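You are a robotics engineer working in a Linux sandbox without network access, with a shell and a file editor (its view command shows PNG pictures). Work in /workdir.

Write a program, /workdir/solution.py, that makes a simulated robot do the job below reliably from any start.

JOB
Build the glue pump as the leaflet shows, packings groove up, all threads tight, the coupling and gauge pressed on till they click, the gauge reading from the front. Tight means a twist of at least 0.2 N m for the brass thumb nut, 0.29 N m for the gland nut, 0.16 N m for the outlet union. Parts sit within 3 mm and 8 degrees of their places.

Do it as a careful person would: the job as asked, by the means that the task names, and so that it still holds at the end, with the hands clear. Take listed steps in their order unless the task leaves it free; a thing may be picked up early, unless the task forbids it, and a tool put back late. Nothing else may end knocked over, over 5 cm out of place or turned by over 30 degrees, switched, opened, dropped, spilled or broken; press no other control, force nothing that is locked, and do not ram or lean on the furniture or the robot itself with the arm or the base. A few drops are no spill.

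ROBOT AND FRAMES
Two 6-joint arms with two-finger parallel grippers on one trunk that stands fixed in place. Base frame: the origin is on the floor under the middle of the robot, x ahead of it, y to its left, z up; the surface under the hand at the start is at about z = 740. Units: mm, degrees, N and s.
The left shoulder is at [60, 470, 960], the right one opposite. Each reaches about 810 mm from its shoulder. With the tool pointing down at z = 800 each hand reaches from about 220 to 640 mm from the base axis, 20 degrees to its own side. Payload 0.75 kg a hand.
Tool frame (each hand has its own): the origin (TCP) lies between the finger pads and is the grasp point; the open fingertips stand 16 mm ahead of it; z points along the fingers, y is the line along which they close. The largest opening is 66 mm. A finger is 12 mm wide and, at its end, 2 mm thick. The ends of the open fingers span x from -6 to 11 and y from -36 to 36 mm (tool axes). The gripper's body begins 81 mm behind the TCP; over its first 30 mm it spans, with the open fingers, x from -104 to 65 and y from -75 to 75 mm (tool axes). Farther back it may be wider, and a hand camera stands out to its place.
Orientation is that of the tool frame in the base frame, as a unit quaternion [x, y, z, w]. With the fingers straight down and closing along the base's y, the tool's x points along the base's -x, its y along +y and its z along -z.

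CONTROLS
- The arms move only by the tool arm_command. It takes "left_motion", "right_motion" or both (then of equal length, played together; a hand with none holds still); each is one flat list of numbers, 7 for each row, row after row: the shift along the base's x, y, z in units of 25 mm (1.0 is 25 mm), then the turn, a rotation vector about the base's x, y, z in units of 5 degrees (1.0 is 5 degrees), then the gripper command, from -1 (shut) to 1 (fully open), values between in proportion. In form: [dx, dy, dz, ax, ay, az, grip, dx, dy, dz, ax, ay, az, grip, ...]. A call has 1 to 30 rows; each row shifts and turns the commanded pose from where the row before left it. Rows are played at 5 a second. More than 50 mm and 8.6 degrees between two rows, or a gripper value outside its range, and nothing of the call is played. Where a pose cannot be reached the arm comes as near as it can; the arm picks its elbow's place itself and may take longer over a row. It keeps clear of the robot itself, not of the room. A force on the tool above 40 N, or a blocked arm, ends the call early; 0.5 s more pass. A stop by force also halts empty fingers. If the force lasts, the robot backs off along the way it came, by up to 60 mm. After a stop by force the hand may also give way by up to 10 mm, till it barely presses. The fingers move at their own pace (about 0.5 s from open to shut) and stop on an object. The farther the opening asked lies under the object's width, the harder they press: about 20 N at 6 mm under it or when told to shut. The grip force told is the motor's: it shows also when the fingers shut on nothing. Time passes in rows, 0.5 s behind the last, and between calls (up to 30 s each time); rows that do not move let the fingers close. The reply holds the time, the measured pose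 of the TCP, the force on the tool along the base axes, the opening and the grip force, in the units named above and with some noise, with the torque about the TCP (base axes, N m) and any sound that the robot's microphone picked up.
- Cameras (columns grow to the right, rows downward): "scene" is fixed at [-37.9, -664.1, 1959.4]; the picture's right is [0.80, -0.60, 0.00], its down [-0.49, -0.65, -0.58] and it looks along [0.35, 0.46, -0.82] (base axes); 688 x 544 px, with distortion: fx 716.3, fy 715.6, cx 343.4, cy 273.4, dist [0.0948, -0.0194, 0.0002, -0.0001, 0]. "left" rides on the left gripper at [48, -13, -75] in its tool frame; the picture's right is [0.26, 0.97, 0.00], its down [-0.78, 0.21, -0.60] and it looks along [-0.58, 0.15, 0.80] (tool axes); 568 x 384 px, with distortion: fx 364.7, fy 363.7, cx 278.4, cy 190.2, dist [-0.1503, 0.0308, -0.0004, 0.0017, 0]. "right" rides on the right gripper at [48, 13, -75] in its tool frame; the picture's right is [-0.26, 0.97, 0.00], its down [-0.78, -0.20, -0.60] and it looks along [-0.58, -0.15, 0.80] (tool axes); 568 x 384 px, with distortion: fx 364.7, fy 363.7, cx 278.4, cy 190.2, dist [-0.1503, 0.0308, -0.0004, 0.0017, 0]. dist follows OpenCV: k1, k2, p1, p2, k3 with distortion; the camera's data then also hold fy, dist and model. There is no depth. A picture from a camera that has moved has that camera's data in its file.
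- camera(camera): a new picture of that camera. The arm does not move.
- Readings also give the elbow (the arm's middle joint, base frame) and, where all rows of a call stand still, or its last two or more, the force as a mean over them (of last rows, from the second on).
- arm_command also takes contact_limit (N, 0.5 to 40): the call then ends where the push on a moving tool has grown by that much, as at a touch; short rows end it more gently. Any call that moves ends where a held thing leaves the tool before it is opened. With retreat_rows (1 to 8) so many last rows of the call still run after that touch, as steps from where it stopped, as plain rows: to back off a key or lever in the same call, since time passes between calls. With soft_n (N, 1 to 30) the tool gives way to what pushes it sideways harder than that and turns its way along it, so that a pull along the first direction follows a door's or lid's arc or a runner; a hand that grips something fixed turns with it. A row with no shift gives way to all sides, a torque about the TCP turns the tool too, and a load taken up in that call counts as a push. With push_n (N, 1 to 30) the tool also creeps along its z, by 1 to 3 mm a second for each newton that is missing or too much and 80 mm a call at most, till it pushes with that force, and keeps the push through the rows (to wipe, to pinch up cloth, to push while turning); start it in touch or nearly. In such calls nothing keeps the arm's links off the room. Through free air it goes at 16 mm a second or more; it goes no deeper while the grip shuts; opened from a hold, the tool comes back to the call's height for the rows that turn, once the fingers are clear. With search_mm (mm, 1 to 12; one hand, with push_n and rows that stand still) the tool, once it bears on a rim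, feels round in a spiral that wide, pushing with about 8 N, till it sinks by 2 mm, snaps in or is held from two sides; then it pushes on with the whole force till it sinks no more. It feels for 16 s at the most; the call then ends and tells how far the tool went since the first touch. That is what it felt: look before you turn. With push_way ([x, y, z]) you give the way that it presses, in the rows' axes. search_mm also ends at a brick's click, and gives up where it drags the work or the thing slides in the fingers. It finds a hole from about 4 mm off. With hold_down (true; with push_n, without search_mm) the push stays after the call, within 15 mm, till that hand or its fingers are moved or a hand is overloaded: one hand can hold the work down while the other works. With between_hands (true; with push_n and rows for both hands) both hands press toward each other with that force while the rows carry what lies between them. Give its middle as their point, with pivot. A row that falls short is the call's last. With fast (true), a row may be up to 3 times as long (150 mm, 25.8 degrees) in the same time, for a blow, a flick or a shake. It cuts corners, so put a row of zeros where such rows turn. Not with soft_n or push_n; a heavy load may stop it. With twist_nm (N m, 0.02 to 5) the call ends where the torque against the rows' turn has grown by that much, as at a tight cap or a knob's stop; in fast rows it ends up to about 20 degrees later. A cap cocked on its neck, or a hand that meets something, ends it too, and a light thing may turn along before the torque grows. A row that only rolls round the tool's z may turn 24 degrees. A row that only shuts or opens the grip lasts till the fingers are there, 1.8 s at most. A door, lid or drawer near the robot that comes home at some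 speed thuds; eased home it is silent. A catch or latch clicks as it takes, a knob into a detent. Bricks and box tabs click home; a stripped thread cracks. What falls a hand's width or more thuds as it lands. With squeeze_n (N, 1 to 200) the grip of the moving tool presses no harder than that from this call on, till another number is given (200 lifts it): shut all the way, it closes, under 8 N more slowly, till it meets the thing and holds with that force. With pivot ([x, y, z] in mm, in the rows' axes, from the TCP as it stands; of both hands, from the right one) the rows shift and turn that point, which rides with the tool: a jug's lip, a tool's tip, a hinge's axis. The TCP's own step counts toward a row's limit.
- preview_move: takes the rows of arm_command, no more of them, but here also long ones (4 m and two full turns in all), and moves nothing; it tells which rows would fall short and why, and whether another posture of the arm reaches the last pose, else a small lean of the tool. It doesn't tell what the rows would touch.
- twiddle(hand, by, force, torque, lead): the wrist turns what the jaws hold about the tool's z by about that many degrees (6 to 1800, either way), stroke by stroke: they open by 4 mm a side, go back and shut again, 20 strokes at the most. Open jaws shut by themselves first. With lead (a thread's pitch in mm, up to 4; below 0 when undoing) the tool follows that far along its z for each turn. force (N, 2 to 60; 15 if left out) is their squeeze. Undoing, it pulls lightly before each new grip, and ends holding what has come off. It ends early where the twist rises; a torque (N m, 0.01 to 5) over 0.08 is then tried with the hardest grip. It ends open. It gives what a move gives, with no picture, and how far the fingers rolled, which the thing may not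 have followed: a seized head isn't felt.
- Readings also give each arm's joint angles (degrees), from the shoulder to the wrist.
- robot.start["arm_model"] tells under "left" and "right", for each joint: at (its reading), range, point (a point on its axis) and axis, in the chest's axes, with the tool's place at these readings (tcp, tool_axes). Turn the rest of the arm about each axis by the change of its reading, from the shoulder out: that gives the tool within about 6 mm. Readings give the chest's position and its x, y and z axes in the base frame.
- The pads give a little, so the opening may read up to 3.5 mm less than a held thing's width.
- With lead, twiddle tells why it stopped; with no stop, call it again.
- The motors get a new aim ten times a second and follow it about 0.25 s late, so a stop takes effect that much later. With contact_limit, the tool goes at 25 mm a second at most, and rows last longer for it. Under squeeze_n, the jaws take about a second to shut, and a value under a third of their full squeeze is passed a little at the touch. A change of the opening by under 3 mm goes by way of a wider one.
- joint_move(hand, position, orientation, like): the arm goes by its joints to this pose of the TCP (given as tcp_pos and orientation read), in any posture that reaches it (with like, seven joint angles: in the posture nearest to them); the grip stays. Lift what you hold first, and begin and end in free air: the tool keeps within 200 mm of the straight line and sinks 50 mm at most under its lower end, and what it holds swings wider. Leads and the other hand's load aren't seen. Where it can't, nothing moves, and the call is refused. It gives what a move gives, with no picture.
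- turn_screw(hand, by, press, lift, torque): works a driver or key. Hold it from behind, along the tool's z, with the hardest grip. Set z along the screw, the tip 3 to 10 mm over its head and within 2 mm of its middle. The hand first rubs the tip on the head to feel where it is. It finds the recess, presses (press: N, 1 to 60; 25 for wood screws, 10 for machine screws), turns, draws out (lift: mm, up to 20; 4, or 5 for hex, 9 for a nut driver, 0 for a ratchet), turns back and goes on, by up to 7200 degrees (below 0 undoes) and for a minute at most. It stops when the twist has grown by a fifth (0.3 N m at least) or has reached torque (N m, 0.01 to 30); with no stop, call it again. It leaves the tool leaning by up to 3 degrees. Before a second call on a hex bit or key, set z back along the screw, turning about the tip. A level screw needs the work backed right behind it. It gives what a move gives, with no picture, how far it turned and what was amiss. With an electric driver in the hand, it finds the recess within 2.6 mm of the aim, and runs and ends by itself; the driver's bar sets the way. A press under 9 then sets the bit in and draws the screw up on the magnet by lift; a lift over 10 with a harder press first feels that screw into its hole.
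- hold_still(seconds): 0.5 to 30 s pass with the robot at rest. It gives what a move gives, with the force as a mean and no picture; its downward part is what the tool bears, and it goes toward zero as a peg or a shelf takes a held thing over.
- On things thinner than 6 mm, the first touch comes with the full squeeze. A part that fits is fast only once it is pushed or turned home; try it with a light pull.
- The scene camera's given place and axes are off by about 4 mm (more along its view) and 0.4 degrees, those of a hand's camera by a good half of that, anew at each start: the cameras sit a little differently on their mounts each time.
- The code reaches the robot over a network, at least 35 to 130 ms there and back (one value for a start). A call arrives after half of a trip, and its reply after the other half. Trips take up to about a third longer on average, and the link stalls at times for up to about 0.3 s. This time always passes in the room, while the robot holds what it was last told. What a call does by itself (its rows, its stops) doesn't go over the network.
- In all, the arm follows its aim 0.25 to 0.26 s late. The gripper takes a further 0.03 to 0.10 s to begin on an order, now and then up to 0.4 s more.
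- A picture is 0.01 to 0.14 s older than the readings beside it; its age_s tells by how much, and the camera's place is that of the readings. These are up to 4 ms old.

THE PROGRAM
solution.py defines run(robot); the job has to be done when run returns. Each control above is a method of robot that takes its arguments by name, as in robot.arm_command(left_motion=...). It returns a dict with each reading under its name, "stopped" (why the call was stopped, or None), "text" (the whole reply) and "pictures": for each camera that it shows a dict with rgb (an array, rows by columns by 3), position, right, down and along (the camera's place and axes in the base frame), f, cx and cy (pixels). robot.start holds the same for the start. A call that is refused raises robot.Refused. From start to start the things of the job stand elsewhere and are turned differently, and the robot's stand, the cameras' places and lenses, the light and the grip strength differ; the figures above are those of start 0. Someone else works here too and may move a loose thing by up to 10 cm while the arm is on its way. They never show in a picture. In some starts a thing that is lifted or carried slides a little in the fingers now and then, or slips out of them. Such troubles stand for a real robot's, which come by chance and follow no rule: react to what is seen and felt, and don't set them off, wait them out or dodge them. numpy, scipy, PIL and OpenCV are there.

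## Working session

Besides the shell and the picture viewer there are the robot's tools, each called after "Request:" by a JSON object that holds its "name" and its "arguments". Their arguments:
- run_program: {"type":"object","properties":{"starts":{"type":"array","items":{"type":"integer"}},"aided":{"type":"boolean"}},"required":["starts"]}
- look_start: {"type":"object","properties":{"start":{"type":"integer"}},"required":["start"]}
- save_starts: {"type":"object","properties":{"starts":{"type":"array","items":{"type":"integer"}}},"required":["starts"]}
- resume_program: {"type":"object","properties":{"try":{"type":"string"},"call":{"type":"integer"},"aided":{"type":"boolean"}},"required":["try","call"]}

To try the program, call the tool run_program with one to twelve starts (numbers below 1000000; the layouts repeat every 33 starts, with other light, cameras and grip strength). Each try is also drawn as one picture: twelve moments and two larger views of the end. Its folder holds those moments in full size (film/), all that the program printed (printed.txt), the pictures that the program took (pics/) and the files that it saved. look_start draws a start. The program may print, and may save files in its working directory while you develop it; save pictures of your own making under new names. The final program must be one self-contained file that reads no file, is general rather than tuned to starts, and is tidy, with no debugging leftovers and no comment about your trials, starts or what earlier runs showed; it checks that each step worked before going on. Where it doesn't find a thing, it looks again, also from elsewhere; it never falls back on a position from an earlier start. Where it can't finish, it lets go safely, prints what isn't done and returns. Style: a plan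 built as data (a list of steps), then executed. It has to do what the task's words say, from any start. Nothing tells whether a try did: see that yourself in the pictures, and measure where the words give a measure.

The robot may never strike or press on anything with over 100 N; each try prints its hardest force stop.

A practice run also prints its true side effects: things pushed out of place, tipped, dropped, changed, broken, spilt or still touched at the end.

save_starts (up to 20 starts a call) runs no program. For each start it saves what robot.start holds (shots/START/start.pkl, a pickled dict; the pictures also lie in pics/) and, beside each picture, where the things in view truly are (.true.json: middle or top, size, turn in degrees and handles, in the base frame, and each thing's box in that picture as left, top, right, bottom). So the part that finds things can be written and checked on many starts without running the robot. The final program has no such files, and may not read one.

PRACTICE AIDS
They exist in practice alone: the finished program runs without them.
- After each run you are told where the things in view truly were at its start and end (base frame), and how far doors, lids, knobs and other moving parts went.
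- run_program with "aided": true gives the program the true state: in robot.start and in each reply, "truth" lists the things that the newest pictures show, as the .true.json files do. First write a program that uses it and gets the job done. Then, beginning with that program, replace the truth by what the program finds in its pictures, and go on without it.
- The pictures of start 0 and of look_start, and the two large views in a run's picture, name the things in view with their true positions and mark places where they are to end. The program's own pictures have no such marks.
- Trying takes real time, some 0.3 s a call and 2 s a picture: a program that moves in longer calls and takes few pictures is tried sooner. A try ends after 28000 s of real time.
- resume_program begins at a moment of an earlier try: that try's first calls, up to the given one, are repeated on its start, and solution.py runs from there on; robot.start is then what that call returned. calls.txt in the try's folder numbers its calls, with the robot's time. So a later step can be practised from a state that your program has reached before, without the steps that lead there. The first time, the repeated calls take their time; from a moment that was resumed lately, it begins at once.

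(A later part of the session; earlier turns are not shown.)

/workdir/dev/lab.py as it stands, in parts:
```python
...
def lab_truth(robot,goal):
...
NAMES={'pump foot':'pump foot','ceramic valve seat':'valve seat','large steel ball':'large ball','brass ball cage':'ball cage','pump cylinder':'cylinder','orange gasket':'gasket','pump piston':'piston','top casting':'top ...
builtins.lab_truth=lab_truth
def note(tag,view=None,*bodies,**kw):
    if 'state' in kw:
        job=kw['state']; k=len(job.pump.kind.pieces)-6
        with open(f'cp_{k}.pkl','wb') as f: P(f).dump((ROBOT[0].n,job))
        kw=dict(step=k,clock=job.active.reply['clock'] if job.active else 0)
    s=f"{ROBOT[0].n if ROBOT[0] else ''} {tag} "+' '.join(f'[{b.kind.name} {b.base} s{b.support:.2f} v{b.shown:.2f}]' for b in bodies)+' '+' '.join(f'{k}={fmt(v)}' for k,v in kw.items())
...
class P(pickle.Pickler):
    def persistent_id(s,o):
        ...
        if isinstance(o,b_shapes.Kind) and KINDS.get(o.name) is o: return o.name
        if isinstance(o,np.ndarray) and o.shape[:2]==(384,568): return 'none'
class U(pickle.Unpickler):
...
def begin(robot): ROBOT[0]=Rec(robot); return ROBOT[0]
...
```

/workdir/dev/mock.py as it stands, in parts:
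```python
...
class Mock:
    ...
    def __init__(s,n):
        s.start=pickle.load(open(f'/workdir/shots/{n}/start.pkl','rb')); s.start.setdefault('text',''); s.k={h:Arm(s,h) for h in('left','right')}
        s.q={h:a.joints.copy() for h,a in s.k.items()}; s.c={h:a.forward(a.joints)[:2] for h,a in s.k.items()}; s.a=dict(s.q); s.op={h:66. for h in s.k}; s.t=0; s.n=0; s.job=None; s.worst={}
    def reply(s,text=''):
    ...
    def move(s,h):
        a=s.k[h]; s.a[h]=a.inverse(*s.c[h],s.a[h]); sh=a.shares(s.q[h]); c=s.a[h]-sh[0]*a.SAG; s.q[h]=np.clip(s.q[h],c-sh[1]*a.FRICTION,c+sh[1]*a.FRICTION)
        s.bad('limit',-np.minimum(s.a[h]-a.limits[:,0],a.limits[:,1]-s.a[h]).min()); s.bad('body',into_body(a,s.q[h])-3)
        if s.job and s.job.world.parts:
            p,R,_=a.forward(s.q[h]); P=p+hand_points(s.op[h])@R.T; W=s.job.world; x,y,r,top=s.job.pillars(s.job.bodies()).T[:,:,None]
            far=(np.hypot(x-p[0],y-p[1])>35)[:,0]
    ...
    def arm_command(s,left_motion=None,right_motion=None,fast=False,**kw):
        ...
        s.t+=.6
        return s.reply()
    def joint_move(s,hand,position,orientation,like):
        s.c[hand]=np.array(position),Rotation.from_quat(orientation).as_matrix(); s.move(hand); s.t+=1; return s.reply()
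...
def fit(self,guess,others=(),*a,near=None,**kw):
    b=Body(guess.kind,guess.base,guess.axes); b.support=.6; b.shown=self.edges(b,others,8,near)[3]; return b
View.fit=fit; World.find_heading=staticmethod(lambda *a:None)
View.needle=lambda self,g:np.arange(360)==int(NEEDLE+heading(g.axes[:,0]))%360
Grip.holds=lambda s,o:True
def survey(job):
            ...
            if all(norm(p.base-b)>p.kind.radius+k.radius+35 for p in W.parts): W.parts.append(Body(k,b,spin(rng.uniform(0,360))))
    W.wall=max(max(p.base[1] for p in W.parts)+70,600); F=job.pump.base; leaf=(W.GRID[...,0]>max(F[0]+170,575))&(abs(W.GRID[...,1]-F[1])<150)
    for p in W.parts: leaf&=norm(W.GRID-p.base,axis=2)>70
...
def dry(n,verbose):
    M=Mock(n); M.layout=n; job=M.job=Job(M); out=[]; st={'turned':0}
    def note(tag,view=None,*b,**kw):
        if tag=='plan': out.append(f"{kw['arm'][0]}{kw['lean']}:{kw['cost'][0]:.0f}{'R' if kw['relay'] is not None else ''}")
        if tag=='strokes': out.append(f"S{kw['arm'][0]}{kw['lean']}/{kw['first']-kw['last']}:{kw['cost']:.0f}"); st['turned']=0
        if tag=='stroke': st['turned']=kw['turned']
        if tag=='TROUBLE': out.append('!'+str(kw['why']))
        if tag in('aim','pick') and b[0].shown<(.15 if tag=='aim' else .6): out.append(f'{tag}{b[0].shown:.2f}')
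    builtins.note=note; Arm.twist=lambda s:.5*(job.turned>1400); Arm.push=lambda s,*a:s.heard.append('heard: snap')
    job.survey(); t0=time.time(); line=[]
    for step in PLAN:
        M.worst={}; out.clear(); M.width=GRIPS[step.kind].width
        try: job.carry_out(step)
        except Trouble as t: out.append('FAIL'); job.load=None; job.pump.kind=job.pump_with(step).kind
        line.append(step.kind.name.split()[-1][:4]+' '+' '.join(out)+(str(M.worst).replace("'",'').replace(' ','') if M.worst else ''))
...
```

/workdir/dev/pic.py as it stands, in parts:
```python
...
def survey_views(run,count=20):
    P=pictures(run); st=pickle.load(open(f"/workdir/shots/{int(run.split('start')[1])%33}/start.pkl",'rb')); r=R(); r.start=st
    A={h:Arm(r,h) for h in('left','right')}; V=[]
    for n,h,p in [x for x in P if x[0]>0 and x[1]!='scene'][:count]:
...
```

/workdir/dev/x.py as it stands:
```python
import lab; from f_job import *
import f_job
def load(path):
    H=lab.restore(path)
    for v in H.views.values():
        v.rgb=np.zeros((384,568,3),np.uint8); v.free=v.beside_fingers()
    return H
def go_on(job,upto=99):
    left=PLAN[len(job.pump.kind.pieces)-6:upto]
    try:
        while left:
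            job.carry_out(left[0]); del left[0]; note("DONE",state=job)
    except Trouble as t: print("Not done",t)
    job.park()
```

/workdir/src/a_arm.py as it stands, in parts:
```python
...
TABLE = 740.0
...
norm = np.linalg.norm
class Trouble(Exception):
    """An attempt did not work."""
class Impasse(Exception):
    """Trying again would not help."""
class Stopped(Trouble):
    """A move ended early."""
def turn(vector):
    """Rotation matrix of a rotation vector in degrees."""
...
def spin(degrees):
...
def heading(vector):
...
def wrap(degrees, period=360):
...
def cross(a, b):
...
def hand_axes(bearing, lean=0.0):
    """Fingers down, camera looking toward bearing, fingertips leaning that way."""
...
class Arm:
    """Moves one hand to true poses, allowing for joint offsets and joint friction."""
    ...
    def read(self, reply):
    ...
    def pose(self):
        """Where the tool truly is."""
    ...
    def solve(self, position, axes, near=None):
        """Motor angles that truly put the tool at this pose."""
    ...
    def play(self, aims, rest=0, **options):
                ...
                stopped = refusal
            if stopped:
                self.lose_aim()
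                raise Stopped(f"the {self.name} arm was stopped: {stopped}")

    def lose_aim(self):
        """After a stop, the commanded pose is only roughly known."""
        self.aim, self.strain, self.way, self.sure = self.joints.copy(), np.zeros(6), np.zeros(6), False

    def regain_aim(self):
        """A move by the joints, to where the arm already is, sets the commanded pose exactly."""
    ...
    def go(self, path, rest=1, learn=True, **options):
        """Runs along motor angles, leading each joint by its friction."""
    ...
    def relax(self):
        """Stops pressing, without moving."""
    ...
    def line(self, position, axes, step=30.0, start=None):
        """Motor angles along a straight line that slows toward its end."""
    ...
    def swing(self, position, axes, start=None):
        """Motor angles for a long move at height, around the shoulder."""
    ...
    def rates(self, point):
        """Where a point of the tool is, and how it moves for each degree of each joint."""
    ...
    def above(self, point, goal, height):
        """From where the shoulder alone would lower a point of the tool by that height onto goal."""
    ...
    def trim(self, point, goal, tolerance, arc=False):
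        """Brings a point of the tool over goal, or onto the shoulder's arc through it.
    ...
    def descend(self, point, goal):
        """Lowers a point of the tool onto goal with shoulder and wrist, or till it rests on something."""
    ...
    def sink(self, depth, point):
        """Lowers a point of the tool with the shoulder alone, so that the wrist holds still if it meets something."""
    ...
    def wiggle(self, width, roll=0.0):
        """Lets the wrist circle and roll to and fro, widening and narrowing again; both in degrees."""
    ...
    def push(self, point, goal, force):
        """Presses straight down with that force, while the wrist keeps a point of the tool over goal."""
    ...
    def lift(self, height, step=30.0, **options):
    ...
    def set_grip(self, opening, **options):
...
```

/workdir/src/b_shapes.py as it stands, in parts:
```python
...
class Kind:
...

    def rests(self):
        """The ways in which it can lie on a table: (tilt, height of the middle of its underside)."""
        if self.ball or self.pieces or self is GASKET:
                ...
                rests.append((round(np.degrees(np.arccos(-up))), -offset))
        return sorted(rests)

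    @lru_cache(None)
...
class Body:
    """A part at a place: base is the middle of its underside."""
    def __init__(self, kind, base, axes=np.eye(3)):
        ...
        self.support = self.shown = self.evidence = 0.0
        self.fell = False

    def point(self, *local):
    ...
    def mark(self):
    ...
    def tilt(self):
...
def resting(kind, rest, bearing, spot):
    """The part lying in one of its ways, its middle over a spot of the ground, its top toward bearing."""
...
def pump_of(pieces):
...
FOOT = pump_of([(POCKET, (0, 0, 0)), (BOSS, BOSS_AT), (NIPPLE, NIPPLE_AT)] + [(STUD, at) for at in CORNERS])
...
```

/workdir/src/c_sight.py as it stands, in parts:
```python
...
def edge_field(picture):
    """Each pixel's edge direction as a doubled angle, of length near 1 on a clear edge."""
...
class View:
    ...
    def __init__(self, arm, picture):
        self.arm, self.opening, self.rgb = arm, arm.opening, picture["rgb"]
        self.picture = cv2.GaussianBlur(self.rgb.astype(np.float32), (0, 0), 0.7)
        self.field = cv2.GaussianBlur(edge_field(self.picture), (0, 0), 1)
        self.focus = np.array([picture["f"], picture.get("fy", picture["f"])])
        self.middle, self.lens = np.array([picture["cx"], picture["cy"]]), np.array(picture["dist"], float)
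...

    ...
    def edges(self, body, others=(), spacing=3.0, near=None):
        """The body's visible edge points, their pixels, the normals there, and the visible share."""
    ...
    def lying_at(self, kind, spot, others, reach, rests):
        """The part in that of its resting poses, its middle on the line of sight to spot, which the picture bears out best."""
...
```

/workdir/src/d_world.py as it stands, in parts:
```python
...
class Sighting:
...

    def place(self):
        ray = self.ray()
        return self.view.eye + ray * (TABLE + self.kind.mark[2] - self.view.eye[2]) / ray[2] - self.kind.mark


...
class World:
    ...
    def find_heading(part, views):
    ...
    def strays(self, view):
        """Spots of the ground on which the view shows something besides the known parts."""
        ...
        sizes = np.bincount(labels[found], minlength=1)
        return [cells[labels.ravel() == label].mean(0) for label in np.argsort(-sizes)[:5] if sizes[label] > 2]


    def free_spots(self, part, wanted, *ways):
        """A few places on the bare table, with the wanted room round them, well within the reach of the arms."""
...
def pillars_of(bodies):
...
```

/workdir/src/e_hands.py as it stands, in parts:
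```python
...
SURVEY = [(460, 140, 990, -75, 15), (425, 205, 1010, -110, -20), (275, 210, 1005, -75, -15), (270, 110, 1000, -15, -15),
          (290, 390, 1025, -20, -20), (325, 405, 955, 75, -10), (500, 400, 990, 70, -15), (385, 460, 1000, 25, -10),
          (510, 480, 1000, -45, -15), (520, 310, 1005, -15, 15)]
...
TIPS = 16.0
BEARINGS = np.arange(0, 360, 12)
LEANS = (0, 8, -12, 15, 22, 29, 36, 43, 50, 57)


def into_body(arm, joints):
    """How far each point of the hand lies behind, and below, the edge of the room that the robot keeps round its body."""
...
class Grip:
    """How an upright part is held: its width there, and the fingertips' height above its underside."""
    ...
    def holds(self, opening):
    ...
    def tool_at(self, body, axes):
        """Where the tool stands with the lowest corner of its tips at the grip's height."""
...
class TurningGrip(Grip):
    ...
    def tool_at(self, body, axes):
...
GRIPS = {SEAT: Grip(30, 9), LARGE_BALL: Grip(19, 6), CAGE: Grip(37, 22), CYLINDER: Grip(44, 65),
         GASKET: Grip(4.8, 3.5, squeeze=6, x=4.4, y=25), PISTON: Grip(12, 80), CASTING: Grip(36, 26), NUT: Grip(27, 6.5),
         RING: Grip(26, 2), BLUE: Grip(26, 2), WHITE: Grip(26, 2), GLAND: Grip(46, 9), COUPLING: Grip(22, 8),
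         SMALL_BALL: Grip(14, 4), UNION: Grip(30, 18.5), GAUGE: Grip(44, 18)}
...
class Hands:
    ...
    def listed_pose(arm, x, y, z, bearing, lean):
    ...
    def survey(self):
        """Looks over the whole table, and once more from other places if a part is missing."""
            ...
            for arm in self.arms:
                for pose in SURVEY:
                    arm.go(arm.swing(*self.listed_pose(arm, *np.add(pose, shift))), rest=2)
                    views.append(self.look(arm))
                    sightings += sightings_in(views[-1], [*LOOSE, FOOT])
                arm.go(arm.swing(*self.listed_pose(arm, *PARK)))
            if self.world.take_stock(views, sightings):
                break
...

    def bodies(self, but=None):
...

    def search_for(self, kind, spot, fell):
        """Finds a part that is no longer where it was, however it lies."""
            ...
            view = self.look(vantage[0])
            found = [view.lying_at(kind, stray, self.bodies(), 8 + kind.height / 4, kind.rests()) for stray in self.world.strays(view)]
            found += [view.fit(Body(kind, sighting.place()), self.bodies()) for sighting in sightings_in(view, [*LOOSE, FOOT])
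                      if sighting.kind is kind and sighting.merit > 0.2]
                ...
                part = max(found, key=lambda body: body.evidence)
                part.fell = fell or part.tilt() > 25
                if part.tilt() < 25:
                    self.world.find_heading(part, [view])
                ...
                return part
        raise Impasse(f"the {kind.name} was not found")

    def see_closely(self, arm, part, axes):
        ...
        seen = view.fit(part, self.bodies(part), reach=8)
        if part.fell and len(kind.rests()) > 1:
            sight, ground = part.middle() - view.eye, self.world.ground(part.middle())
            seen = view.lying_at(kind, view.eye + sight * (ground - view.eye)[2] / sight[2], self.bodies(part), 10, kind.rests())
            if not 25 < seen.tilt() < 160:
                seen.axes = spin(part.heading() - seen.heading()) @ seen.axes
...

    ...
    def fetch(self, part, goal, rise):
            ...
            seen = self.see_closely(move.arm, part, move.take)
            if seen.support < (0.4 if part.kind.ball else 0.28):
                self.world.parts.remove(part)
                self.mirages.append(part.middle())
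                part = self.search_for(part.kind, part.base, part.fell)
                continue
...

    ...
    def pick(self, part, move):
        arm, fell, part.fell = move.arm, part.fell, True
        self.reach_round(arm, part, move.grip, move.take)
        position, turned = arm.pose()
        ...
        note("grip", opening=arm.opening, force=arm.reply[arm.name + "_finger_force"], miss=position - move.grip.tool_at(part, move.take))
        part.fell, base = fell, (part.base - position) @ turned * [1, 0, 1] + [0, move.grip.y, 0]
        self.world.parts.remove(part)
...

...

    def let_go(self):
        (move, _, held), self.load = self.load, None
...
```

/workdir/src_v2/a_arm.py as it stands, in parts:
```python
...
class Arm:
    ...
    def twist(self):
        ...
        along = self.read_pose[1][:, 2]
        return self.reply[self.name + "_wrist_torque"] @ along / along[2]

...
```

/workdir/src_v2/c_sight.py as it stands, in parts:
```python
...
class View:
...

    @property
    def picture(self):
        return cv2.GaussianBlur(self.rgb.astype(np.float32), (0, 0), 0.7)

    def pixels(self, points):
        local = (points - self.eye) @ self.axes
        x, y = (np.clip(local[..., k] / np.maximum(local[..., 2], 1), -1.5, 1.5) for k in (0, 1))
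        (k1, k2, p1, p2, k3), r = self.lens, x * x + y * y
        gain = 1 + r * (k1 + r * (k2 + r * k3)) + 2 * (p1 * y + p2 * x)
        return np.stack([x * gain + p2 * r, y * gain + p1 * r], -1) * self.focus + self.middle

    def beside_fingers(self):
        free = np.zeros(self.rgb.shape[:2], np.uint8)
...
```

```bash
cd /workdir; cat > src/f_job.py <<'EOF'
from e_hands import *


# ------------------------------------------------------------------ the job

# at: the part's place in the foot's frame. entries: the heights of its underside at which it starts onto something.
# release: the height at which the fingers leave it. thread: its turns, and the twist that counts as tight.
Step = namedtuple("Step", "kind at entries release put_on fasten thread", defaults=[None, None])

PLAN = [
    Step(SEAT, (0, 0, 20), [26], 20, "seat"),
    Step(LARGE_BALL, (0, 0, 30.5), [36], 32, "lay"),
    Step(CAGE, (0, 0, 28), [49, 36], 28, "seat"),
    Step(CYLINDER, (0, 0, 20), [62], 20, "seat"),
    Step(GASKET, (0, 0, 82), [96], 92.5, "hook"),
    Step(PISTON, (0, 0, 61.5), [96], 61.5, "seat"),
    Step(CASTING, (0, 0, 90), [162, 115], 90, "seat"),
    *[Step(NUT, (x, y, 107.3), [121], 114.5, "slide", "tighten", (6, 0.2)) for x, y, _ in CORNERS],
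    Step(RING, (0, 0, 107), [162], 138, "slide"),
    Step(BLUE, (0, 0, 115), [162], 138, "slide"),
    Step(WHITE, (0, 0, 123), [162], 138, "slide"),
    Step(BLUE, (0, 0, 131), [162], 138, "slide"),
    Step(GLAND, (0, 0, 123), [162], 129, "slide", "tighten", (4, 0.29)),
    Step(COUPLING, (0, 0, 151.5), [162], 155, "slide", "press"),
    Step(SMALL_BALL, (*BOSS_AT[:2], 30), [34], 32.5, "lay"),
    Step(UNION, (*BOSS_AT[:2], 20.5), [44, 34], 25, "slide", "tighten", (3, 0.16)),
    Step(GAUGE, (*NIPPLE_AT[:2], 26), [38], 30, "slide", "press"),
]
SUNKEN = RING, BLUE, WHITE
ATTEMPTS = 9

# The bearings of the hand at the start and the end of a stroke round a part.
Stroke = namedtuple("Stroke", "arm lean first last")


class Job(Hands):
    """Builds the pump, step by step."""

    # placed: the present step's part, once it is on the pump. lost_at: where it got away. turned: how far it is screwed on.
    placed, lost_at, turned = None, None, 0.0

    def place_of(self, step, height, pump=None):
        pump = pump or self.world.pump
        return Body(step.kind, pump.point(*step.at[:2], height), pump.axes)

    def carry_out(self, step):
        goal, pump = self.place_of(step, step.release), self.world.pump
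        self.mirages.clear()
        for self.failures in range(ATTEMPTS):
            try:
                if self.failures:
                    self.recover(step, goal)
                if not self.placed:
                    self.put_on(step, goal)
                if step.fasten:
                    getattr(self, step.fasten)(step)
                self.inspect(step)
                break
            except Trouble as trouble:
                print(f"{step.kind.name}: {trouble}")
                note("TROUBLE", why=trouble)
        else:
            raise Impasse(f"{ATTEMPTS} attempts at the {step.kind.name} failed")
        self.world.parts.remove(self.placed)
        pump.kind, self.placed = pump_of([*pump.kind.pieces, (step.kind, step.at)]), None

    def recover(self, step, goal):
        """Frees the hand. A part that is rightly held for its place stays in it, but is gripped anew now and then."""
        if self.load and not self.load.move.grip.holds(self.active.opening):
            at = self.active.rates(self.load.held.base)[0]
            if norm((at - goal.base)[:2]) < 8 and self.height() < step.entries[0] + 10 * (step.kind not in SUNKEN):
                self.leave_on_pump(step)
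            else:
                self.lost_at = at
        self.back_off()
        if self.load and (self.load.move.where is not goal or self.failures % 3 == 0):
            self.put_aside()

    # ---------------------------------------------------------- putting a part on

    def put_on(self, step, goal):
        if not self.load:
            parts, lost = [part for part in self.world.parts if part.kind is step.kind], self.lost_at is not None
            if lost or not parts:
                parts, self.lost_at = [self.search_for(step.kind, self.lost_at if lost else goal.base, lost)], None
            self.fetch(min(parts, key=lambda part: norm(part.base - goal.base)), goal, step.entries[0] + 30 - step.release)
        self.heard.clear()
        getattr(self, step.put_on)(step, *self.aim(step))
        self.leave_on_pump(step)
        self.let_go()

    def leave_on_pump(self, step):
        self.placed, self.turned = self.place_of(step, step.release if step.fasten else step.at[2]), 0.0
        self.world.parts.append(self.placed)

    def aim(self, step):
        """Shows the held part and its place to the camera together: (where to leave it, the axes that hold it upright)."""
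        pump, axes, held = self.world.pump, self.load.move.put, self.load.held
        entry, level = self.place_of(step, step.entries[0]).base, spin(heading(axes[:, 1]) - 90)
        near = entry, max(32, step.kind.radius + 16)
        poses = [(entry + level @ [x, y, z] - axes @ held.base, axes, 1 - norm([x, y, z - 26]) / 200)
                 for x in range(-16, 25, 8) for y in range(-40, 41, 10) for z in (26, 50)]

        def worth(view, others):
            points = view.edges(pump, others, 8, near)[0]
            return 8 * np.sqrt(np.exp(-2 * (norm(points - entry, axis=1) / near[1]) ** 2).sum())

        view = self.look_from(self.active, poses, pump, worth)
        part = self.see_held(view)
        seen = view.fit(pump, [part], 6, (2, 2, 1, 0.01, 0.01, 0.6), near=near)
        goal = self.place_of(step, step.release, seen)
        note("aim", view, seen, part, moved=goal.base - self.place_of(step, step.release).base, yaw=wrap(seen.heading() - pump.heading()))
        if seen.support < 0.2:
            raise Trouble("its place is not to be seen")
        axes = turn(np.degrees(cross(axes @ held.axes[:, 2], UP))) @ axes
        if step.kind.period:
            axes = spin(wrap(goal.heading() - heading(axes @ held.axes[:, 0]), step.kind.period)) @ axes
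        return goal.base, axes

    def height(self):
        """How high above the table the held part's underside is."""
        return self.active.rates(self.load.held.base)[0][2] - TABLE

    def lay(self, step, end, axes):
        """Lowers a ball into its hollow."""
        arm, point = self.active, self.load.held.base
        arm.go(arm.line(end + 12 * UP - axes @ point, axes, 15))
        arm.trim(point, end, 0.6)
        arm.descend(point, end)
        note("laid", **lab_where(self, end))
        if self.height() > step.release + 5:
            raise Trouble("it did not come down into its hollow")

    def enter(self, step, entry, axes):
        """Starts the held part onto what stands under it, jiggling it if it comes to rest on the rim."""
        arm, point, height = self.active, self.load.held.base, entry[2] - TABLE
        passed = max(height - 3.5, step.at[2] + 3.2)
        if self.height() > height + 14:
            arm.go(arm.line(entry + 11 * UP - axes @ point, axes, 15))
        if self.height() > height + 1:
            arm.descend(point, arm.above(point, entry, 4))
            arm.trim(point, entry, 0.4, arc=True)
        note("hover", **lab_where(self, entry))
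        arm.sink(max(self.height() - height + 6, 1), point)
        note("sunk", **lab_where(self, entry))
        for width in 1.1, 1.6, 1.6:
            if self.height() > passed:
                if step.kind not in SUNKEN:
                    arm.sink(2, point)
                arm.wiggle(width, 3.0 * (step.kind is CASTING))
                note("wiggled", **lab_where(self, entry))
        if self.height() > passed:
            raise Trouble("it did not go on")

    def slide(self, step, end, axes):
        """Slides the held part on, down to where the fingers leave it."""
        arm, point = self.active, self.load.held.base
        for height in step.entries:
            self.enter(step, np.r_[end[:2], TABLE + height], axes)
        if self.height() > step.release + 2:
            arm.go(arm.line(end - axes @ point, axes, 5), learn=False)
            note("down", **lab_where(self, end))
        if step.fasten and self.height() > step.release + 3:
            self.settle(end)
        if step.put_on == "slide" and self.height() > step.release + (12 if step.kind in SUNKEN else 5 + self.failures):
            raise Trouble("it stuck on its way down")

    def settle(self, end):
        """Pushes the held part lightly down, and jiggles it if it is still high; tells how high it then was."""
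        arm = self.active
        arm.push(self.load.held.base, end, 4)
        note("push", **lab_where(self, end))
        if self.height() > end[2] - TABLE + 2:
            arm.wiggle(1.1, 3.0 * (self.load.held.kind is CASTING))
            note("wiggled", **lab_where(self, end))
        height = self.height()
        arm.relax()
        return height

    def seat(self, step, end, axes):
        """Slides the held part on till it stands firmly."""
        self.slide(step, end, axes)
        if self.settle(end) > step.release + 3 + 1.5 * self.failures:
            raise Trouble("it did not go right down")

    def hook(self, step, end, axes):
        """Hooks the far side of a ring over a rim, and then draws the held side over it."""
        arm, point, rim, out = self.active, self.load.held.base, np.r_[end[:2], TABLE + step.entries[0]], axes[:, 1]
        tilted = turn(cross(UP, out) * 8) @ axes
        arm.go(arm.line(rim + 8 * UP + 3 * out - tilted @ point, tilted, 15))
        arm.trim(point, rim + 3 * out, 0.5)
        for down, over, turned in (1.5, 3, tilted), (2.5, -2, tilted), (3.5, -2, axes):
            arm.go(arm.line(rim - down * UP + over * out - turned @ point, turned, 2.5), learn=False)
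            note("hook", **lab_where(self, rim))
        if self.height() > step.entries[0] + self.failures:
            raise Trouble("it did not go over the rim")

    # ---------------------------------------------------------- checking it

    def find_on_pump(self, step, arm, axes):
        """The part that was left on the pump, as a close picture shows it."""
        part, pump, sunken = self.placed, self.world.pump, step.kind in SUNKEN
        for swerve in 0, 70, -70:
            view = self.look_at(arm, self.place_of(step, step.release) if sunken else part, spin(swerve) @ axes)
            seen = view.fit(pump, [part], 6, (3, 3, 0.01, 0.01, 0.01, 1.5), near=(part.mark(), 75))
            note("pump", None, seen, moved=seen.base - pump.base, yaw=wrap(seen.heading() - pump.heading()))
            if seen.support > 0.3:
                pump.base[:2], pump.axes = seen.base[:2], spin(seen.heading())
            heights = np.arange(step.release - 3 if sunken else step.at[2], step.release + 14, 3)
            fits = [view.fit(self.place_of(step, height), [pump], doubt=(0.7, 0.7, 3, 3, 3, 2)) for height in heights]
            seen = max(fits, key=lambda fit: fit.support + 0.1 * (abs(fit.base[2] - part.base[2]) < 3))
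            if step.kind is GAUGE:
                self.world.find_heading(seen, [view])
            note("inspect", view, seen, pump, d=seen.base - self.place_of(step, step.at[2]).base, tilt=seen.tilt(), all=lab_fits(fits, step), truth=lab_truth(self.robot, seen))
            if seen.support > (0.48 if step.kind.ball or sunken else 0.27):
                return seen
            if sunken:
                return part
        self.world.parts.remove(part)
        self.placed, self.lost_at = None, part.base
        raise Trouble("it is not in its place")

    def inspect(self, step):
        seen = self.find_on_pump(step, self.active, self.active.pose()[1])
        if seen.base[2] - TABLE - step.at[2] > (11 if step.kind is GASKET else 3.5) + self.failures / 2:
            self.placed.base = seen.base
            if not step.fasten:
                self.placed = None
            raise Trouble("it sits too high")
        if step.kind is GAUGE and abs(wrap(seen.heading() - self.world.pump.heading())) > 4 + self.failures / 2:
            raise Trouble("it does not read from the front")

    # ---------------------------------------------------------- making it fast

    def plan_strokes(self):
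        """The widest stroke that a hand, as upright as may be, can make round the part on the pump."""
        grip, choices = self.turning_grip(3), []
        for lean in LEANS:
            if choices and min(choice[0] for choice in choices) < lean ** 2 / 40 + 20:
                break
            for arm in self.arms:
                costs = self.awkwardness(arm, lean, self.placed, grip, self.bodies(), BEARINGS, 25) + 8 * (arm is not self.active)
                choices += [(np.roll(costs, -index)[:count + 1].max() + 250 / count + lean ** 2 / 40, Stroke(arm, lean, last + 12 * count, last))
                            for index, last in enumerate(BEARINGS) for count in range(2, 16)]
        cost, stroke = min(choices, key=lambda choice: choice[0])
        note("strokes", cost=cost, arm=stroke.arm.name, lean=stroke.lean, first=stroke.first, last=stroke.last)
        return stroke

    def turning_grip(self, x):
        grip = GRIPS[self.placed.kind]
        return Grip(grip.width, grip.height - 0.5, 10, x=x)

    def take_hold(self, step, stroke, grip, ahead=0.0):
        """Looks at the part on the pump and brings the open fingers round it, near the middle of the stroke."""
        middle, part = (stroke.first + stroke.last) / 2, self.placed
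        seen = self.find_on_pump(step, stroke.arm, hand_axes(middle, stroke.lean))
        part.base[:2], part.axes = seen.base[:2], spin(seen.heading())
        self.reach_round(stroke.arm, part, grip, hand_axes(middle + ahead, stroke.lean))
        return seen

    @staticmethod
    def bearing(stroke):
        middle = (stroke.first + stroke.last) / 2
        return middle + wrap(heading(stroke.arm.pose()[1][:, 1]) - 90 - middle)

    def circle(self, stroke, grip, end, stride):
        """Motor angles that take the hand round the part's axis to that bearing."""
        path, start = [stroke.arm.joints], self.bearing(stroke)
        for bearing in np.linspace(start, end, int(abs(end - start) / stride) + 2):
            axes = hand_axes(bearing, stroke.lean)
            path.append(stroke.arm.solve(grip.tool_at(self.placed, axes), axes, path[-1]))
        return np.array(path[1:])

    def centre(self, arm):
        """Shut fingers tell where the part's axis lies between them."""
        position, axes = arm.pose()
        self.placed.base[:2] += axes[:2, 1] * ((position + TIPS * axes[:, 2] - self.placed.base)[:2] @ axes[:2, 1])

    @staticmethod
    def resists(move, path, twist):
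        """Makes the move; tells whether that twist ended it."""
        try:
            move(path, twist_nm=twist)
        except Stopped as stop:
            if "torque" not in str(stop):
                raise
            return True
        return False

    def tighten(self, step):
        """Screws the part down, and on till it withstands more than the twist that is asked for."""
        stroke, tight = self.plan_strokes(), step.thread[1]
        for misses in range(4):
            self.run_down(step, stroke, max(0.6 * tight, 0.1) + 0.025 * misses)
            if self.prove(step, stroke, tight * max(1.2 - 0.04 * misses - 0.1 * self.failures, 1)):
                return
        raise Trouble("it did not come tight")

    def run_down(self, step, stroke, twist):
        """Turns the part stroke by stroke, till the twist rises."""
        arm, part, grip, whole = stroke.arm, self.placed, self.turning_grip(2.5), 360 * step.thread[0]
        descent = (step.release - step.at[2]) / whole
        seen = self.take_hold(step, stroke, grip)
        self.turned = min(self.turned, whole, max((TABLE + step.release + 2.5 - seen.base[2]) / descent, 0))
        while True:
            self.close_on(arm, part, grip)
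            self.centre(arm)
            start, stopped = self.bearing(stroke), False
            if self.turned + start - stroke.last < whole - 30:
                arm.go(self.circle(stroke, grip, stroke.last, 14)[1:], learn=False, fast=True)
            else:
                stopped = self.resists(partial(arm.go, learn=False), self.circle(stroke, grip, stroke.last, 7)[1:], twist)
            self.centre(arm)
            self.turned += start - self.bearing(stroke)
            part.base[2] = TABLE + max(step.release - descent * self.turned, step.at[2])
            note("stroke", turned=self.turned, stopped=stopped, op=arm.opening, d=arm.pose()[0] - grip.tool_at(part, arm.pose()[1]), c=part.base - seen.base, tw=arm.reply[arm.name + "_wrist_torque"][2])
            if stopped or self.turned > whole + 720:
                return self.open_off(arm, part, grip)
            arm.set_grip(grip.open)
            arm.go(self.circle(stroke, grip, stroke.first, 22)[1:], fast=True)

    def prove(self, step, stroke, twist):
        """Turns the part slowly, in the best grip; tells whether it twice withstood that twist. A firmer turn follows."""
        arm, part, grip, stops = stroke.arm, self.placed, self.turning_grip(4), 0
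        self.take_hold(step, stroke, grip, 12)
        start = self.bearing(stroke)
        for tries in range(4):
            if tries:
                arm.set_grip(grip.open)
                arm.go(self.circle(stroke, grip, start, 8)[1:], learn=False)
            self.close_on(arm, part, grip)
            path = self.circle(stroke, grip, start - 24, 2)
            stopped = self.resists(arm.play, arm.aim + path[1:] - path[0], twist if stops < 2 else 1.7 * step.thread[1])
            note("prove", stopped=stopped, limit=twist, rolled=start - self.bearing(stroke), op=arm.opening, tw=arm.reply[arm.name + "_wrist_torque"][2])
            if stops == 2 or tries > stops + stopped - 1 + (tries == 0) and not stopped and tries:
                break
            stops += stopped
        self.open_off(arm, part, grip)
        return stops == 2

    def clicked(self):
        return [word for word in self.heard if word in ("snap", "pop")][-1:] == ["snap"]

    def press(self, step):
        """Turns the part to its heading and presses it on, harder and harder, till it is heard to click."""
        if self.clicked() and not self.failures:
            return
        stroke, part, grip = self.plan_strokes(), self.placed, self.turning_grip(4)
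        arm, seen = stroke.arm, self.take_hold(step, stroke, grip)
        self.close_on(arm, part, grip)
        askew = wrap(seen.heading() - self.world.pump.heading()) if step.kind.period else 0
        if abs(askew) > 2:
            arm.go(self.circle(stroke, grip, np.clip(self.bearing(stroke) - askew, stroke.last, stroke.first), 3)[1:], learn=False)
        position, axes = arm.pose()
        point = (part.base - position) @ axes * [1, 0, 1]
        for force in [-3] * bool(self.failures) + [4, 7, 10, 14, 18, 23]:
            if not self.clicked():
                arm.push(point, position + axes @ point, force)
                note("press", force=force, d=arm.rates(point)[0] - part.base, heard=list(self.heard))
        arm.relax()
        self.open_off(arm, part, grip)
        if not self.clicked():
            raise Trouble("no click was heard")
        part.base[2] = TABLE + step.at[2]


def run(robot):
    job, left = Job(robot), list(PLAN)
    try:
        job.survey()
        while left:
            job.carry_out(left[0])
            del left[0]
            note("DONE", state=job)
        print("The pump is built.")
    except (Trouble, Impasse) as reason:
        print(f"Stopping: {reason}. Not done: " + ", ".join(step.kind.name for step in left))
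    job.withdraw()
EOF
grep -h "heard" runs/0[12]*/replies.txt | sed 's/.*heard/heard/' | sort | uniq -c | sort -rn | head -20; grep -h "torque" runs/03*/replies.txt | sed 's/.*t=[0-9.]* //' | cut -c1-200 | head -5; cat runs/03[012]*/printed.txt | cut -c1-220
```

```text
      3 heard: snap
      2 heard: thud, thud
      2 heard: thud
      2 heard: snap | stops so far: 1, the hardest at 40 N
      1 heard: snap | stops so far: 2, the hardest at 40 N | stopped in row 4 (right hand): the force on the tool passed its limit at 40 N (the readings are from after the stop); the commanded pose is now the measured one
      1 heard: snap | stops so far: 2, the hardest at 40 N
      1 heard: pop
fingers rolled: 0.0 | strokes: 0 | stopped: the jaws are shut, and hold nothing
fingers rolled: 0.0 | strokes: 0 | stopped: the jaws are shut, and hold nothing
left joints allow a turn about the tool's z of: [170.0, -180.0] | stopped in row 5 (left hand): the torque grew by the amount asked; the commanded pose is now the measured one
left joints allow a turn about the tool's z of: [170.0, -180.0] | stopped in row 5 (left hand): the torque grew by the amount asked; the commanded pose is now the measured one
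left joints allow a turn about the tool's z of: [170.0, -180.0] | stopped in row 6 (left hand): the torque grew by the amount asked; the commanded pose is now the measured one
Traceback (most recent call last):
  File "solution.py", line 12, in run
    try: job.carry_out(PLAN[7])
         ~~~~~~~~~~~~~^^^^^^^^^
  File "/workdir/src/f_job.py", line 47, in carry_out
    self.persist(self.put_on, step)
    ~~~~~~~~~~~~^^^^^^^^^^^^^^^^^^^
  File "/workdir/src/f_job.py", line 56, in persist
    return action(*arguments)
  File "/workdir/src/f_job.py", line 83, in put_on
    axes = self.fetch(min(parts, key=lambda part: norm(part.base - self.pump.base)), self.place_of(step))
  File "/workdir/src/e_hands.py", line 246, in fetch
    view = self.look_at(arm, part, axes)
  File "/workdir/src/e_hands.py", line 211, in look_at
    return self.look_from(arm, positions, axes, body)
           ~~~~~~~~~~~~~~^^^^^^^^^^^^^^^^^^^^^^^^^^^^
  File "/workdir/src/e_hands.py", line 187, in look_from
    view, points = self.views[arm].imagined(arm.joints, opening), hand_points(opening)
                   ~~~~~~~~~~~~~~~~~~~~~~~~^^^^^^^^^^^^^^^^^^^^^
  File "/workdir/src/c_sight.py", line 49, in imagined
    view.free = view.beside_fingers()
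                ~~~~~~~~~~~~~~~~~~~^^
  File "/workdir/src/c_sight.py", line 64, in beside_fingers
    free = np.zeros(self.rgb.shape[:2], np.uint8)
                    ^^^^^^^^^^^^^^
AttributeError: 'NoneType' object has no attribute 'shape'
start nut(442,137,114 t0 y-117) [ 41.3  35.0  74.9   0.6  68.8 -88.4]
0.08 rolled -32.1 twist -0.02 -0.02 op 0.0 stopped in row 17 (left hand): the held thing left the tool; the commanded pose is now the measured one nut(442,137,114 t0 y-139)
0.12 rolled -40.3 twist -0.02 0.01 op 0.0 None nut(442,137,114 t0 y-139)
0.16 rolled -39.9 twist 0.0 0.06 op 0.0 None nut(442,137,114 t0 y-139)
0.2 rolled -40.1 twist -0.01 0.03 op 0.0 None nut(442,137,114 t0 y-139)
0.24 rolled -40.2 twist -0.03 0.04 op 0.0 None nut(442,137,114 t0 y-139)
0.28 rolled -39.9 twist -0.02 -0.01 op 0.0 None nut(442,137,114 t0 y-139)
0.33 rolled -39.8 twist 0.0 -0.01 op 0.0 None nut(442,137,114 t0 y-139)
0.4 rolled -39.4 twist 0.01 0.05 op 0.0 None nut(442,137,114 t0 y-139)
step 1 0.08 0.03 0.0 nut(442,137,114 t0 y-139)
step 4 0.05 0.06 0.0 nut(442,137,114 t0 y-139)
step 8 0.06 0.03 0.0 nut(442,137,114 t0 y-139)
step 20 0.03 0.07 0.0 nut(442,137,114 t0 y-139)
['clock: 792.2', 'fingers rolled: 0.0', 'strokes: 0', 'stopped: the jaws are shut, and hold nothing'] nut(442,137,114 t0 y-139)
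['clock: 794.4', 'fingers rolled: 0.0', 'strokes: 0', 'stopped: the jaws are shut, and hold nothing'] nut(442,137,114 t0 y-139)
0.1 miss [0.7 1.1 1.2] rolled -6.6 twist 0.01 -0.08 op 25.4 25.4 ed: stopped in row 5 (left hand): the torque grew by the amount asked; the com  y-117)  y-122)
0.15 miss [1.2 0.6 0.7] rolled -8.0 twist -0.02 -0.08 op 25.7 25.4 ed: stopped in row 5 (left hand): the torque grew by the amount asked; the com  y-122)  y-123)
0.2 miss [1.4 0.3 1.5] rolled -7.7 twist -0.03 -0.06 op 25.7 25.4 ed: stopped in row 6 (left hand): the torque grew by the amount asked; the com  y-123)  y-123)
0.25 miss [-1.5 -0.2 -0.3] rolled -13.7 twist -0.03 -0.04 op 25.7 25.7 ed: stopped in row 9 (left hand): the torque grew by the amount asked; the com  y-123)  y-127)
0.3 miss [-0.0  0.3  0.6] rolled -28.9 twist -0.02 0.19 op 26.1 26.1   y-127)  y-128)
0.36 miss [ 0.0 -0.0  0.7] rolled -28.9 twist -0.06 0.21 op 26.1 26.1   y-128)  y-129)
plain slow miss [0.3 0.4 0.3] rolled -18.7 twist -0.06 0.31 op 26.1 25.7   y-129)  y-130)
plain fast miss [-0.7 -0.5 -0.4] rolled -22.5 twist -0.0 0.19 op 26.1 26.1   y-130)  y-130)
deep miss [-0.5 -0.7 -1.2] rolled -23.0 twist -0.02 0.21 op 26.1 26.1   y-130)  y-130)
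twid miss [ 0.5 -0.6 -0.4] rolled -45.5 twist -0.02 -0.06 op 26.1 40.6 ['clock: 871.6', 'fingers rolled: 12.0', 'strokes: 2', 'stopped: the twist at the wrist rose to the torque asked for']  y-130)  y-130)
twid miss [-1.6  0.6  0.9] rolled -59.7 twist -0.02 0.04 op 26.1 40.9 ['clock: 902.6', 'fingers rolled: 60.0', 'strokes: 2']  y-130)  y-131)
```

```bash
cd /workdir; python3 - <<'EOF'
import re
def sub(f,a,b,n=1):
    s=open(f).read(); assert s.count(a)>=1,(f,a); open(f,'w').write(s.replace(a,b) if n==0 else s.replace(a,b,n))
F='src/f_job.py'
sub(F,"""            if stops == 2 or tries > stops + stopped - 1 + (tries == 0) and not stopped and tries:
                break
            stops += stopped
""","""            if stops == 2 or stops + stopped < tries:
                break
            stops += stopped
""")
sub(F,"from e_hands import *\n","from e_hands import *\nfrom functools import partial\n")
sub(F,"""        if self.load and not self.load.move.grip.holds(self.active.opening):
            at = self.active.rates(self.load.held.base)[0]
            if norm((at - goal.base)[:2]) < 8 and self.height() < step.entries[0] + 10 * (step.kind not in SUNKEN):
                self.leave_on_pump(step)
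            else:
                self.lost_at = at
        self.back_off()
        if self.load and (self.load.move.where is not goal or self.failures % 3 == 0):
            self.put_aside()
""","""        if self.load and self.active.is_empty():
            at = self.active.rates(self.load.held.base)[0]
            if norm((at - goal.base)[:2]) < 8 and self.height() < step.entries[0] + 10 * (step.kind not in SUNKEN):
                self.leave_on_pump(step)
            else:
                self.lost_at = at
        self.back_off()
        if self.load and not (self.load.move.where is goal and self.load.move.grip.holds(self.active.opening) and self.failures % 3):
            self.put_aside()
""")
sub(F,"self.search_for(step.kind, self.lost_at if lost else goal.base, lost)","self.search_for(step.kind, self.lost_at if lost else goal.base, FALLEN * lost)")
A='src/a_arm.py'
sub(A,"""            if stopped:
                self.lose_aim()
                raise Stopped(f"the {self.name} arm was stopped: {stopped}")
""","""            if stopped:
                self.lose_aim()
                raise Stopped(f"the {self.name} arm was stopped: {stopped}")
            if self.is_empty():
                raise Trouble(f"the {self.name} fingers are shut on nothing")

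    def is_empty(self):
        return self.grip == 0 and self.opening < 1.2
""")
B='src/b_shapes.py'
sub(B,"""        self.fell = False
""","""        self.unrest = 0  # the largest tilt that a knock or a fall may have given it
""")
sub(B,"""    def rests(self):
        \"\"\"The ways in which it can lie on a table: (tilt, height of the middle of its underside).\"\"\"""","""    def rests(self, steepest=180):
        \"\"\"The ways in which it can lie on a table: (tilt, height of the middle of its underside).\"\"\"""")
sub(B,"        return sorted(rests)\n","        return sorted(rest for rest in rests if rest[0] <= steepest)\n")
C='src/c_sight.py'
sub(C,"""        self.picture = cv2.GaussianBlur(self.rgb.astype(np.float32), (0, 0), 0.7)
        self.field = cv2.GaussianBlur(edge_field(self.picture), (0, 0), 1)
""","")
sub(C,"""    def place(self):
        errors, mount""","""    @property
    @lru_cache(2)
    def picture(self):
        return cv2.GaussianBlur(self.rgb.astype(np.float32), (0, 0), 0.7)

    @property
    @lru_cache(2)
    def field(self):
        return cv2.GaussianBlur(edge_field(self.picture), (0, 0), 1)

    def place(self):
        errors, mount""")
sub('src/d_world.py',"if sizes[label] > 2]\n\n\n","if sizes[label] > 2]\n\n")
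E='src/e_hands.py'
sub(E,"LEANS = (0, 8, -12, 15, 22, 29, 36, 43, 50, 57)\n","LEANS = (0, 8, -12, 15, 22, 29, 36, 43, 50, 57)\nKNOCKED, FALLEN = 160, 180\n")
sub(E,"""                for pose in SURVEY:
                    arm.go(arm.swing(*self.listed_pose(arm, *np.add(pose, shift))), rest=2)
                    views.append""","""                for pose in SURVEY:
                    try:
                        arm.go(arm.swing(*self.listed_pose(arm, *np.add(pose, shift))), rest=2)
                    except Stopped:
                        arm.regain_aim()
                    views.append""")
sub(E,"def search_for(self, kind, spot, fell):","def search_for(self, kind, spot, unrest):")
sub(E,"""            found = [view.lying_at(kind, stray, self.bodies(), 8 + kind.height / 4, kind.rests()) for stray in self.world.strays(view)]
""","""            found = [view.lying_at(kind, stray, self.bodies(), 8 + kind.height / 4, kind.rests(max(unrest, KNOCKED)))
                     for stray in self.world.strays(view)]
""")
sub(E,"                part.fell = fell or part.tilt() > 25\n","                part.unrest = max(unrest, KNOCKED * (part.tilt() > 25))\n")
sub(E,"""        raise Impasse(f"the {kind.name} was not found")
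""","""        doubtful, self.mirages = self.mirages, []
        raise (Trouble if doubtful else Impasse)(f"the {kind.name} was not found")
""")
sub(E,"""        if part.fell and len(kind.rests()) > 1:
            sight, ground = part.middle() - view.eye, self.world.ground(part.middle())
            seen = view.lying_at(kind, view.eye + sight * (ground - view.eye)[2] / sight[2], self.bodies(part), 10, kind.rests())
""","""        if len(kind.rests(part.unrest)) > 1:
            sight, ground = part.middle() - view.eye, self.world.ground(part.middle())
            spot = view.eye + sight * (ground - view.eye)[2] / sight[2]
            seen = view.lying_at(kind, spot, self.bodies(part), 10, kind.rests(part.unrest))
""")
sub(E,"part = self.search_for(part.kind, part.base, part.fell)","part = self.search_for(part.kind, part.base, part.unrest)")
sub(E,"            if seen.support < (0.4 if part.kind.ball else 0.28):","            if seen.support < (0.4 if part.kind.ball else 0.28) - 0.01 * self.failures:")
sub(E,"        arm, fell, part.fell = move.arm, part.fell, True\n","        arm, unrest, part.unrest = move.arm, part.unrest, max(part.unrest, KNOCKED)\n")
sub(E,"        part.fell, base = fell, (part.base","        part.unrest, base = unrest, (part.base")
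sub(E,"""    def let_go(self):""","""    def put_aside(self):
        \"\"\"Sets the load down on a free spot of the table, lying as it did when it was taken.\"\"\"
        (arm, grip, take, _, _), part, _ = self.load
        lean, rest = np.degrees(np.arcsin(-take[2, 0])), min(part.kind.rests(), key=lambda rest: abs(rest[0] - part.tilt()))
        choices = [(cost, bearing, spot) for spot in self.world.free_spots(part, 35, (arm, lean)) for cost, bearing in
                   zip(self.awkwardness(arm, lean, resting(part.kind, rest, 0, spot), grip, self.bodies(), BEARINGS), BEARINGS)]
        if not choices:
            raise Trouble("there is no free spot on the table")
        _, bearing, spot = min(choices, key=lambda choice: choice[0])
        facing = part.heading() + bearing - heading(take[:, 1]) + 90
        self.set_down(resting(part.kind, rest, facing, spot), hand_axes(bearing, lean))

    def back_off(self):
        \"\"\"Opens fingers that carry nothing, and rises a little.\"\"\"
        arm = self.active
        if arm:
            self.load = None if arm.is_empty() else self.load
            if arm.grip == 0 and not self.load:
                arm.set_grip(arm.opening + 10)
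            arm.lift(15, 5, learn=False)

    def withdraw(self):
        \"\"\"Leaves the hands empty and clear of the work.\"\"\"
        for self.failures in range(3):
            try:
                if self.failures or self.load or self.active and self.active.grip == 0:
                    self.back_off()
                if self.load:
                    self.put_aside()
                return self.park()
            except Trouble as trouble:
                print(f"While withdrawing: {trouble}")

    def let_go(self):""")
EOF
python3 - <<'EOF'
import json,glob,collections
c=collections.Counter()
for f in glob.glob('/workdir/shots/*/pics/*.true.json'):
    d=json.load(open(f))
    for t in (d if isinstance(d,list) else d['things']): c[t['name'],t.get('tilt')]+=1
print(c); print(t)
EOF
```

```text
Counter({('brass thumb nut', 0): 294, ('blue packing', 0): 198, ('pump foot', 0): 99, ('brass ball cage', 0): 99, ('pump cylinder', 0): 99, ('pump piston', 0): 99, ('top casting', 0): 99, ('white packing', 0): 99, ('ceramic valve seat', 0): 96, ('orange gasket', 0): 96, ('support ring', 0): 96, ('small steel ball', 0): 93, ('large steel ball', 0): 90, ('gland nut', 0): 21, ('red rod coupling', 0): 6})
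{'name': 'brass thumb nut', 'centre': [374.0, -144.0, 747.0], 'size': [27.0, 27.0, 15.0], 'yaw': 135.0, 'tilt': 0, 'foot_top_z': [740.0, 755.0]}
```

```bash
cd /workdir; python3 - <<'EOF'
def sub(f,a,b,n=1):
    s=open(f).read(); assert s.count(a)>=1,(f,a); open(f,'w').write(s.replace(a,b))
L='dev/lab.py'
sub(L,"k=len(job.pump.kind.pieces)-6","k=len(job.world.pump.kind.pieces)-6")
sub(L,"builtins.lab_truth=lab_truth\n","""builtins.lab_truth=lab_truth
def lab_where(job,at):
    a=job.active; return dict(d=a.rates(job.load.held.base)[0]-at,F=np.array(a.reply[a.name+'_contact_force']),op=a.opening)
builtins.lab_where=lab_where
builtins.lab_fits=lambda fits,step:' '.join(f"{f.support:.2f}@{f.base[2]-740-step.at[2]:.0f}" for f in fits)
""")
sub(L,"if isinstance(o,np.ndarray) and o.shape[:2]==(384,568): return 'none'","if isinstance(o,np.ndarray) and o.shape[:2]==(384,568): return 'none'")
sub('dev/x.py',"job.pump.kind","job.world.pump.kind")
sub('dev/x.py',"""    except Trouble as t: print("Not done",t)
    job.park()""","""    except (Trouble,Impasse) as t: print("Not done",t)
    job.withdraw()""")
sub('dev/pic.py',"Arm(r,h)","Arm(r,h,[])")
sub('dev/data.py',"Arm(r,h)","Arm(r,h,[])")
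M='dev/mock.py'
sub(M,"Arm(s,h)","Arm(s,h,[])")
sub(M,"into_body(a,s.q[h])-3","into_body(a,s.q[h]).min(0).max()-3")
sub(M,"s.job.pillars(s.job.bodies())","pillars_of(s.job.bodies())")
sub(M,"""        s.t+=.6
        return s.reply()""","""        s.t+=.6; r=s.reply()
        if 'twist_nm' in kw and s.job.turned>360*s.step.thread[0]-100: r['stopped']='the torque grew'
        return r""")
sub(M,"b.support=.6; b.shown=self.edges(b,others,8,near)[3]; return b","b.support=.1 if guess.kind in SUNKEN and kw.get('doubt',[0])[0]==.7 else .6; b.shown=self.edges(b,others,8,near)[3] if kw.get('doubt',[0])[0]!=.7 or guess.base[2]<TABLE+ROB[0].step.at[2]+1 else 0; return b\nROB=[None]")
sub(M,"Grip.holds=lambda s,o:True","Grip.holds=lambda s,o:True; Arm.is_empty=lambda s:False")
sub(M,"    W.wall=max","    W.pump=next(p for p in W.parts if p.kind is FOOT)\n    W.wall=max")
sub(M,"F=job.pump.base","F=W.pump.base")
sub(M,"M=Mock(n); M.layout=n;","M=ROB[0]=Mock(n); M.layout=n;")
sub(M,"{kw['cost'][0]:.0f}","{kw['cost']:.0f}")
sub(M,"builtins.note=note; Arm.twist=lambda s:.5*(job.turned>1400); Arm.push=lambda s,*a:s.heard.append('heard: snap')","builtins.note=note; Arm.push=lambda s,*a:s.heard.append('snap') if job.placed else None")
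sub(M,"M.worst={}; out.clear();","M.worst={}; M.step=step; out.clear();")
sub(M,"except Trouble as t: out.append('FAIL'); job.load=None; job.pump.kind=job.pump_with(step).kind","except Impasse as t: out.append('FAIL '+str(t)); job.load=job.placed=None; job.world.pump.kind=pump_of([*job.world.pump.kind.pieces,(step.kind,step.at)])")
sub(M,"            st['turned']=kw['turned']" if False else "if tag=='TROUBLE':","if tag=='TROUBLE':")
EOF
cat > solution.py <<'EOF'
import sys; sys.path[:0]=['/workdir/dev','/workdir/src']
import lab, f_job
def run(robot): f_job.run(lab.begin(robot))
EOF
mkdir -p tmp/m; cd tmp/m; OMP_NUM_THREADS=1 timeout 550 python3 /workdir/dev/mock.py 3 2>&1 | tail -20
```

```text
3 t=1626 calls=911 pics=80 cpu=95 | seat l15:46 | ball l0:24 | cage l-12:43 | cyli l8:8 | gask l0:5 | pist l15:12 | cast l15:11 | nut r29:21R l15:15 Sl15/132:65{hit:2} | nut r0:24R l0:0 Sl0/180:19 | nut r15:22 Sr22/84:57 | ring l15:9 | pack r0:0R l15:9 | pack r0:0R l15:9 | pack r0:0R l15:9 | nut r8:1R l15:9 Sl15/120:40 | coup r0:0R l15:9 Sl15/120:44 | ball r22:22 | unio l0:1R r22:26 Sr22/60:113{hit:3} | gaug r8:1R l0:3 Sl-12/84:43
```

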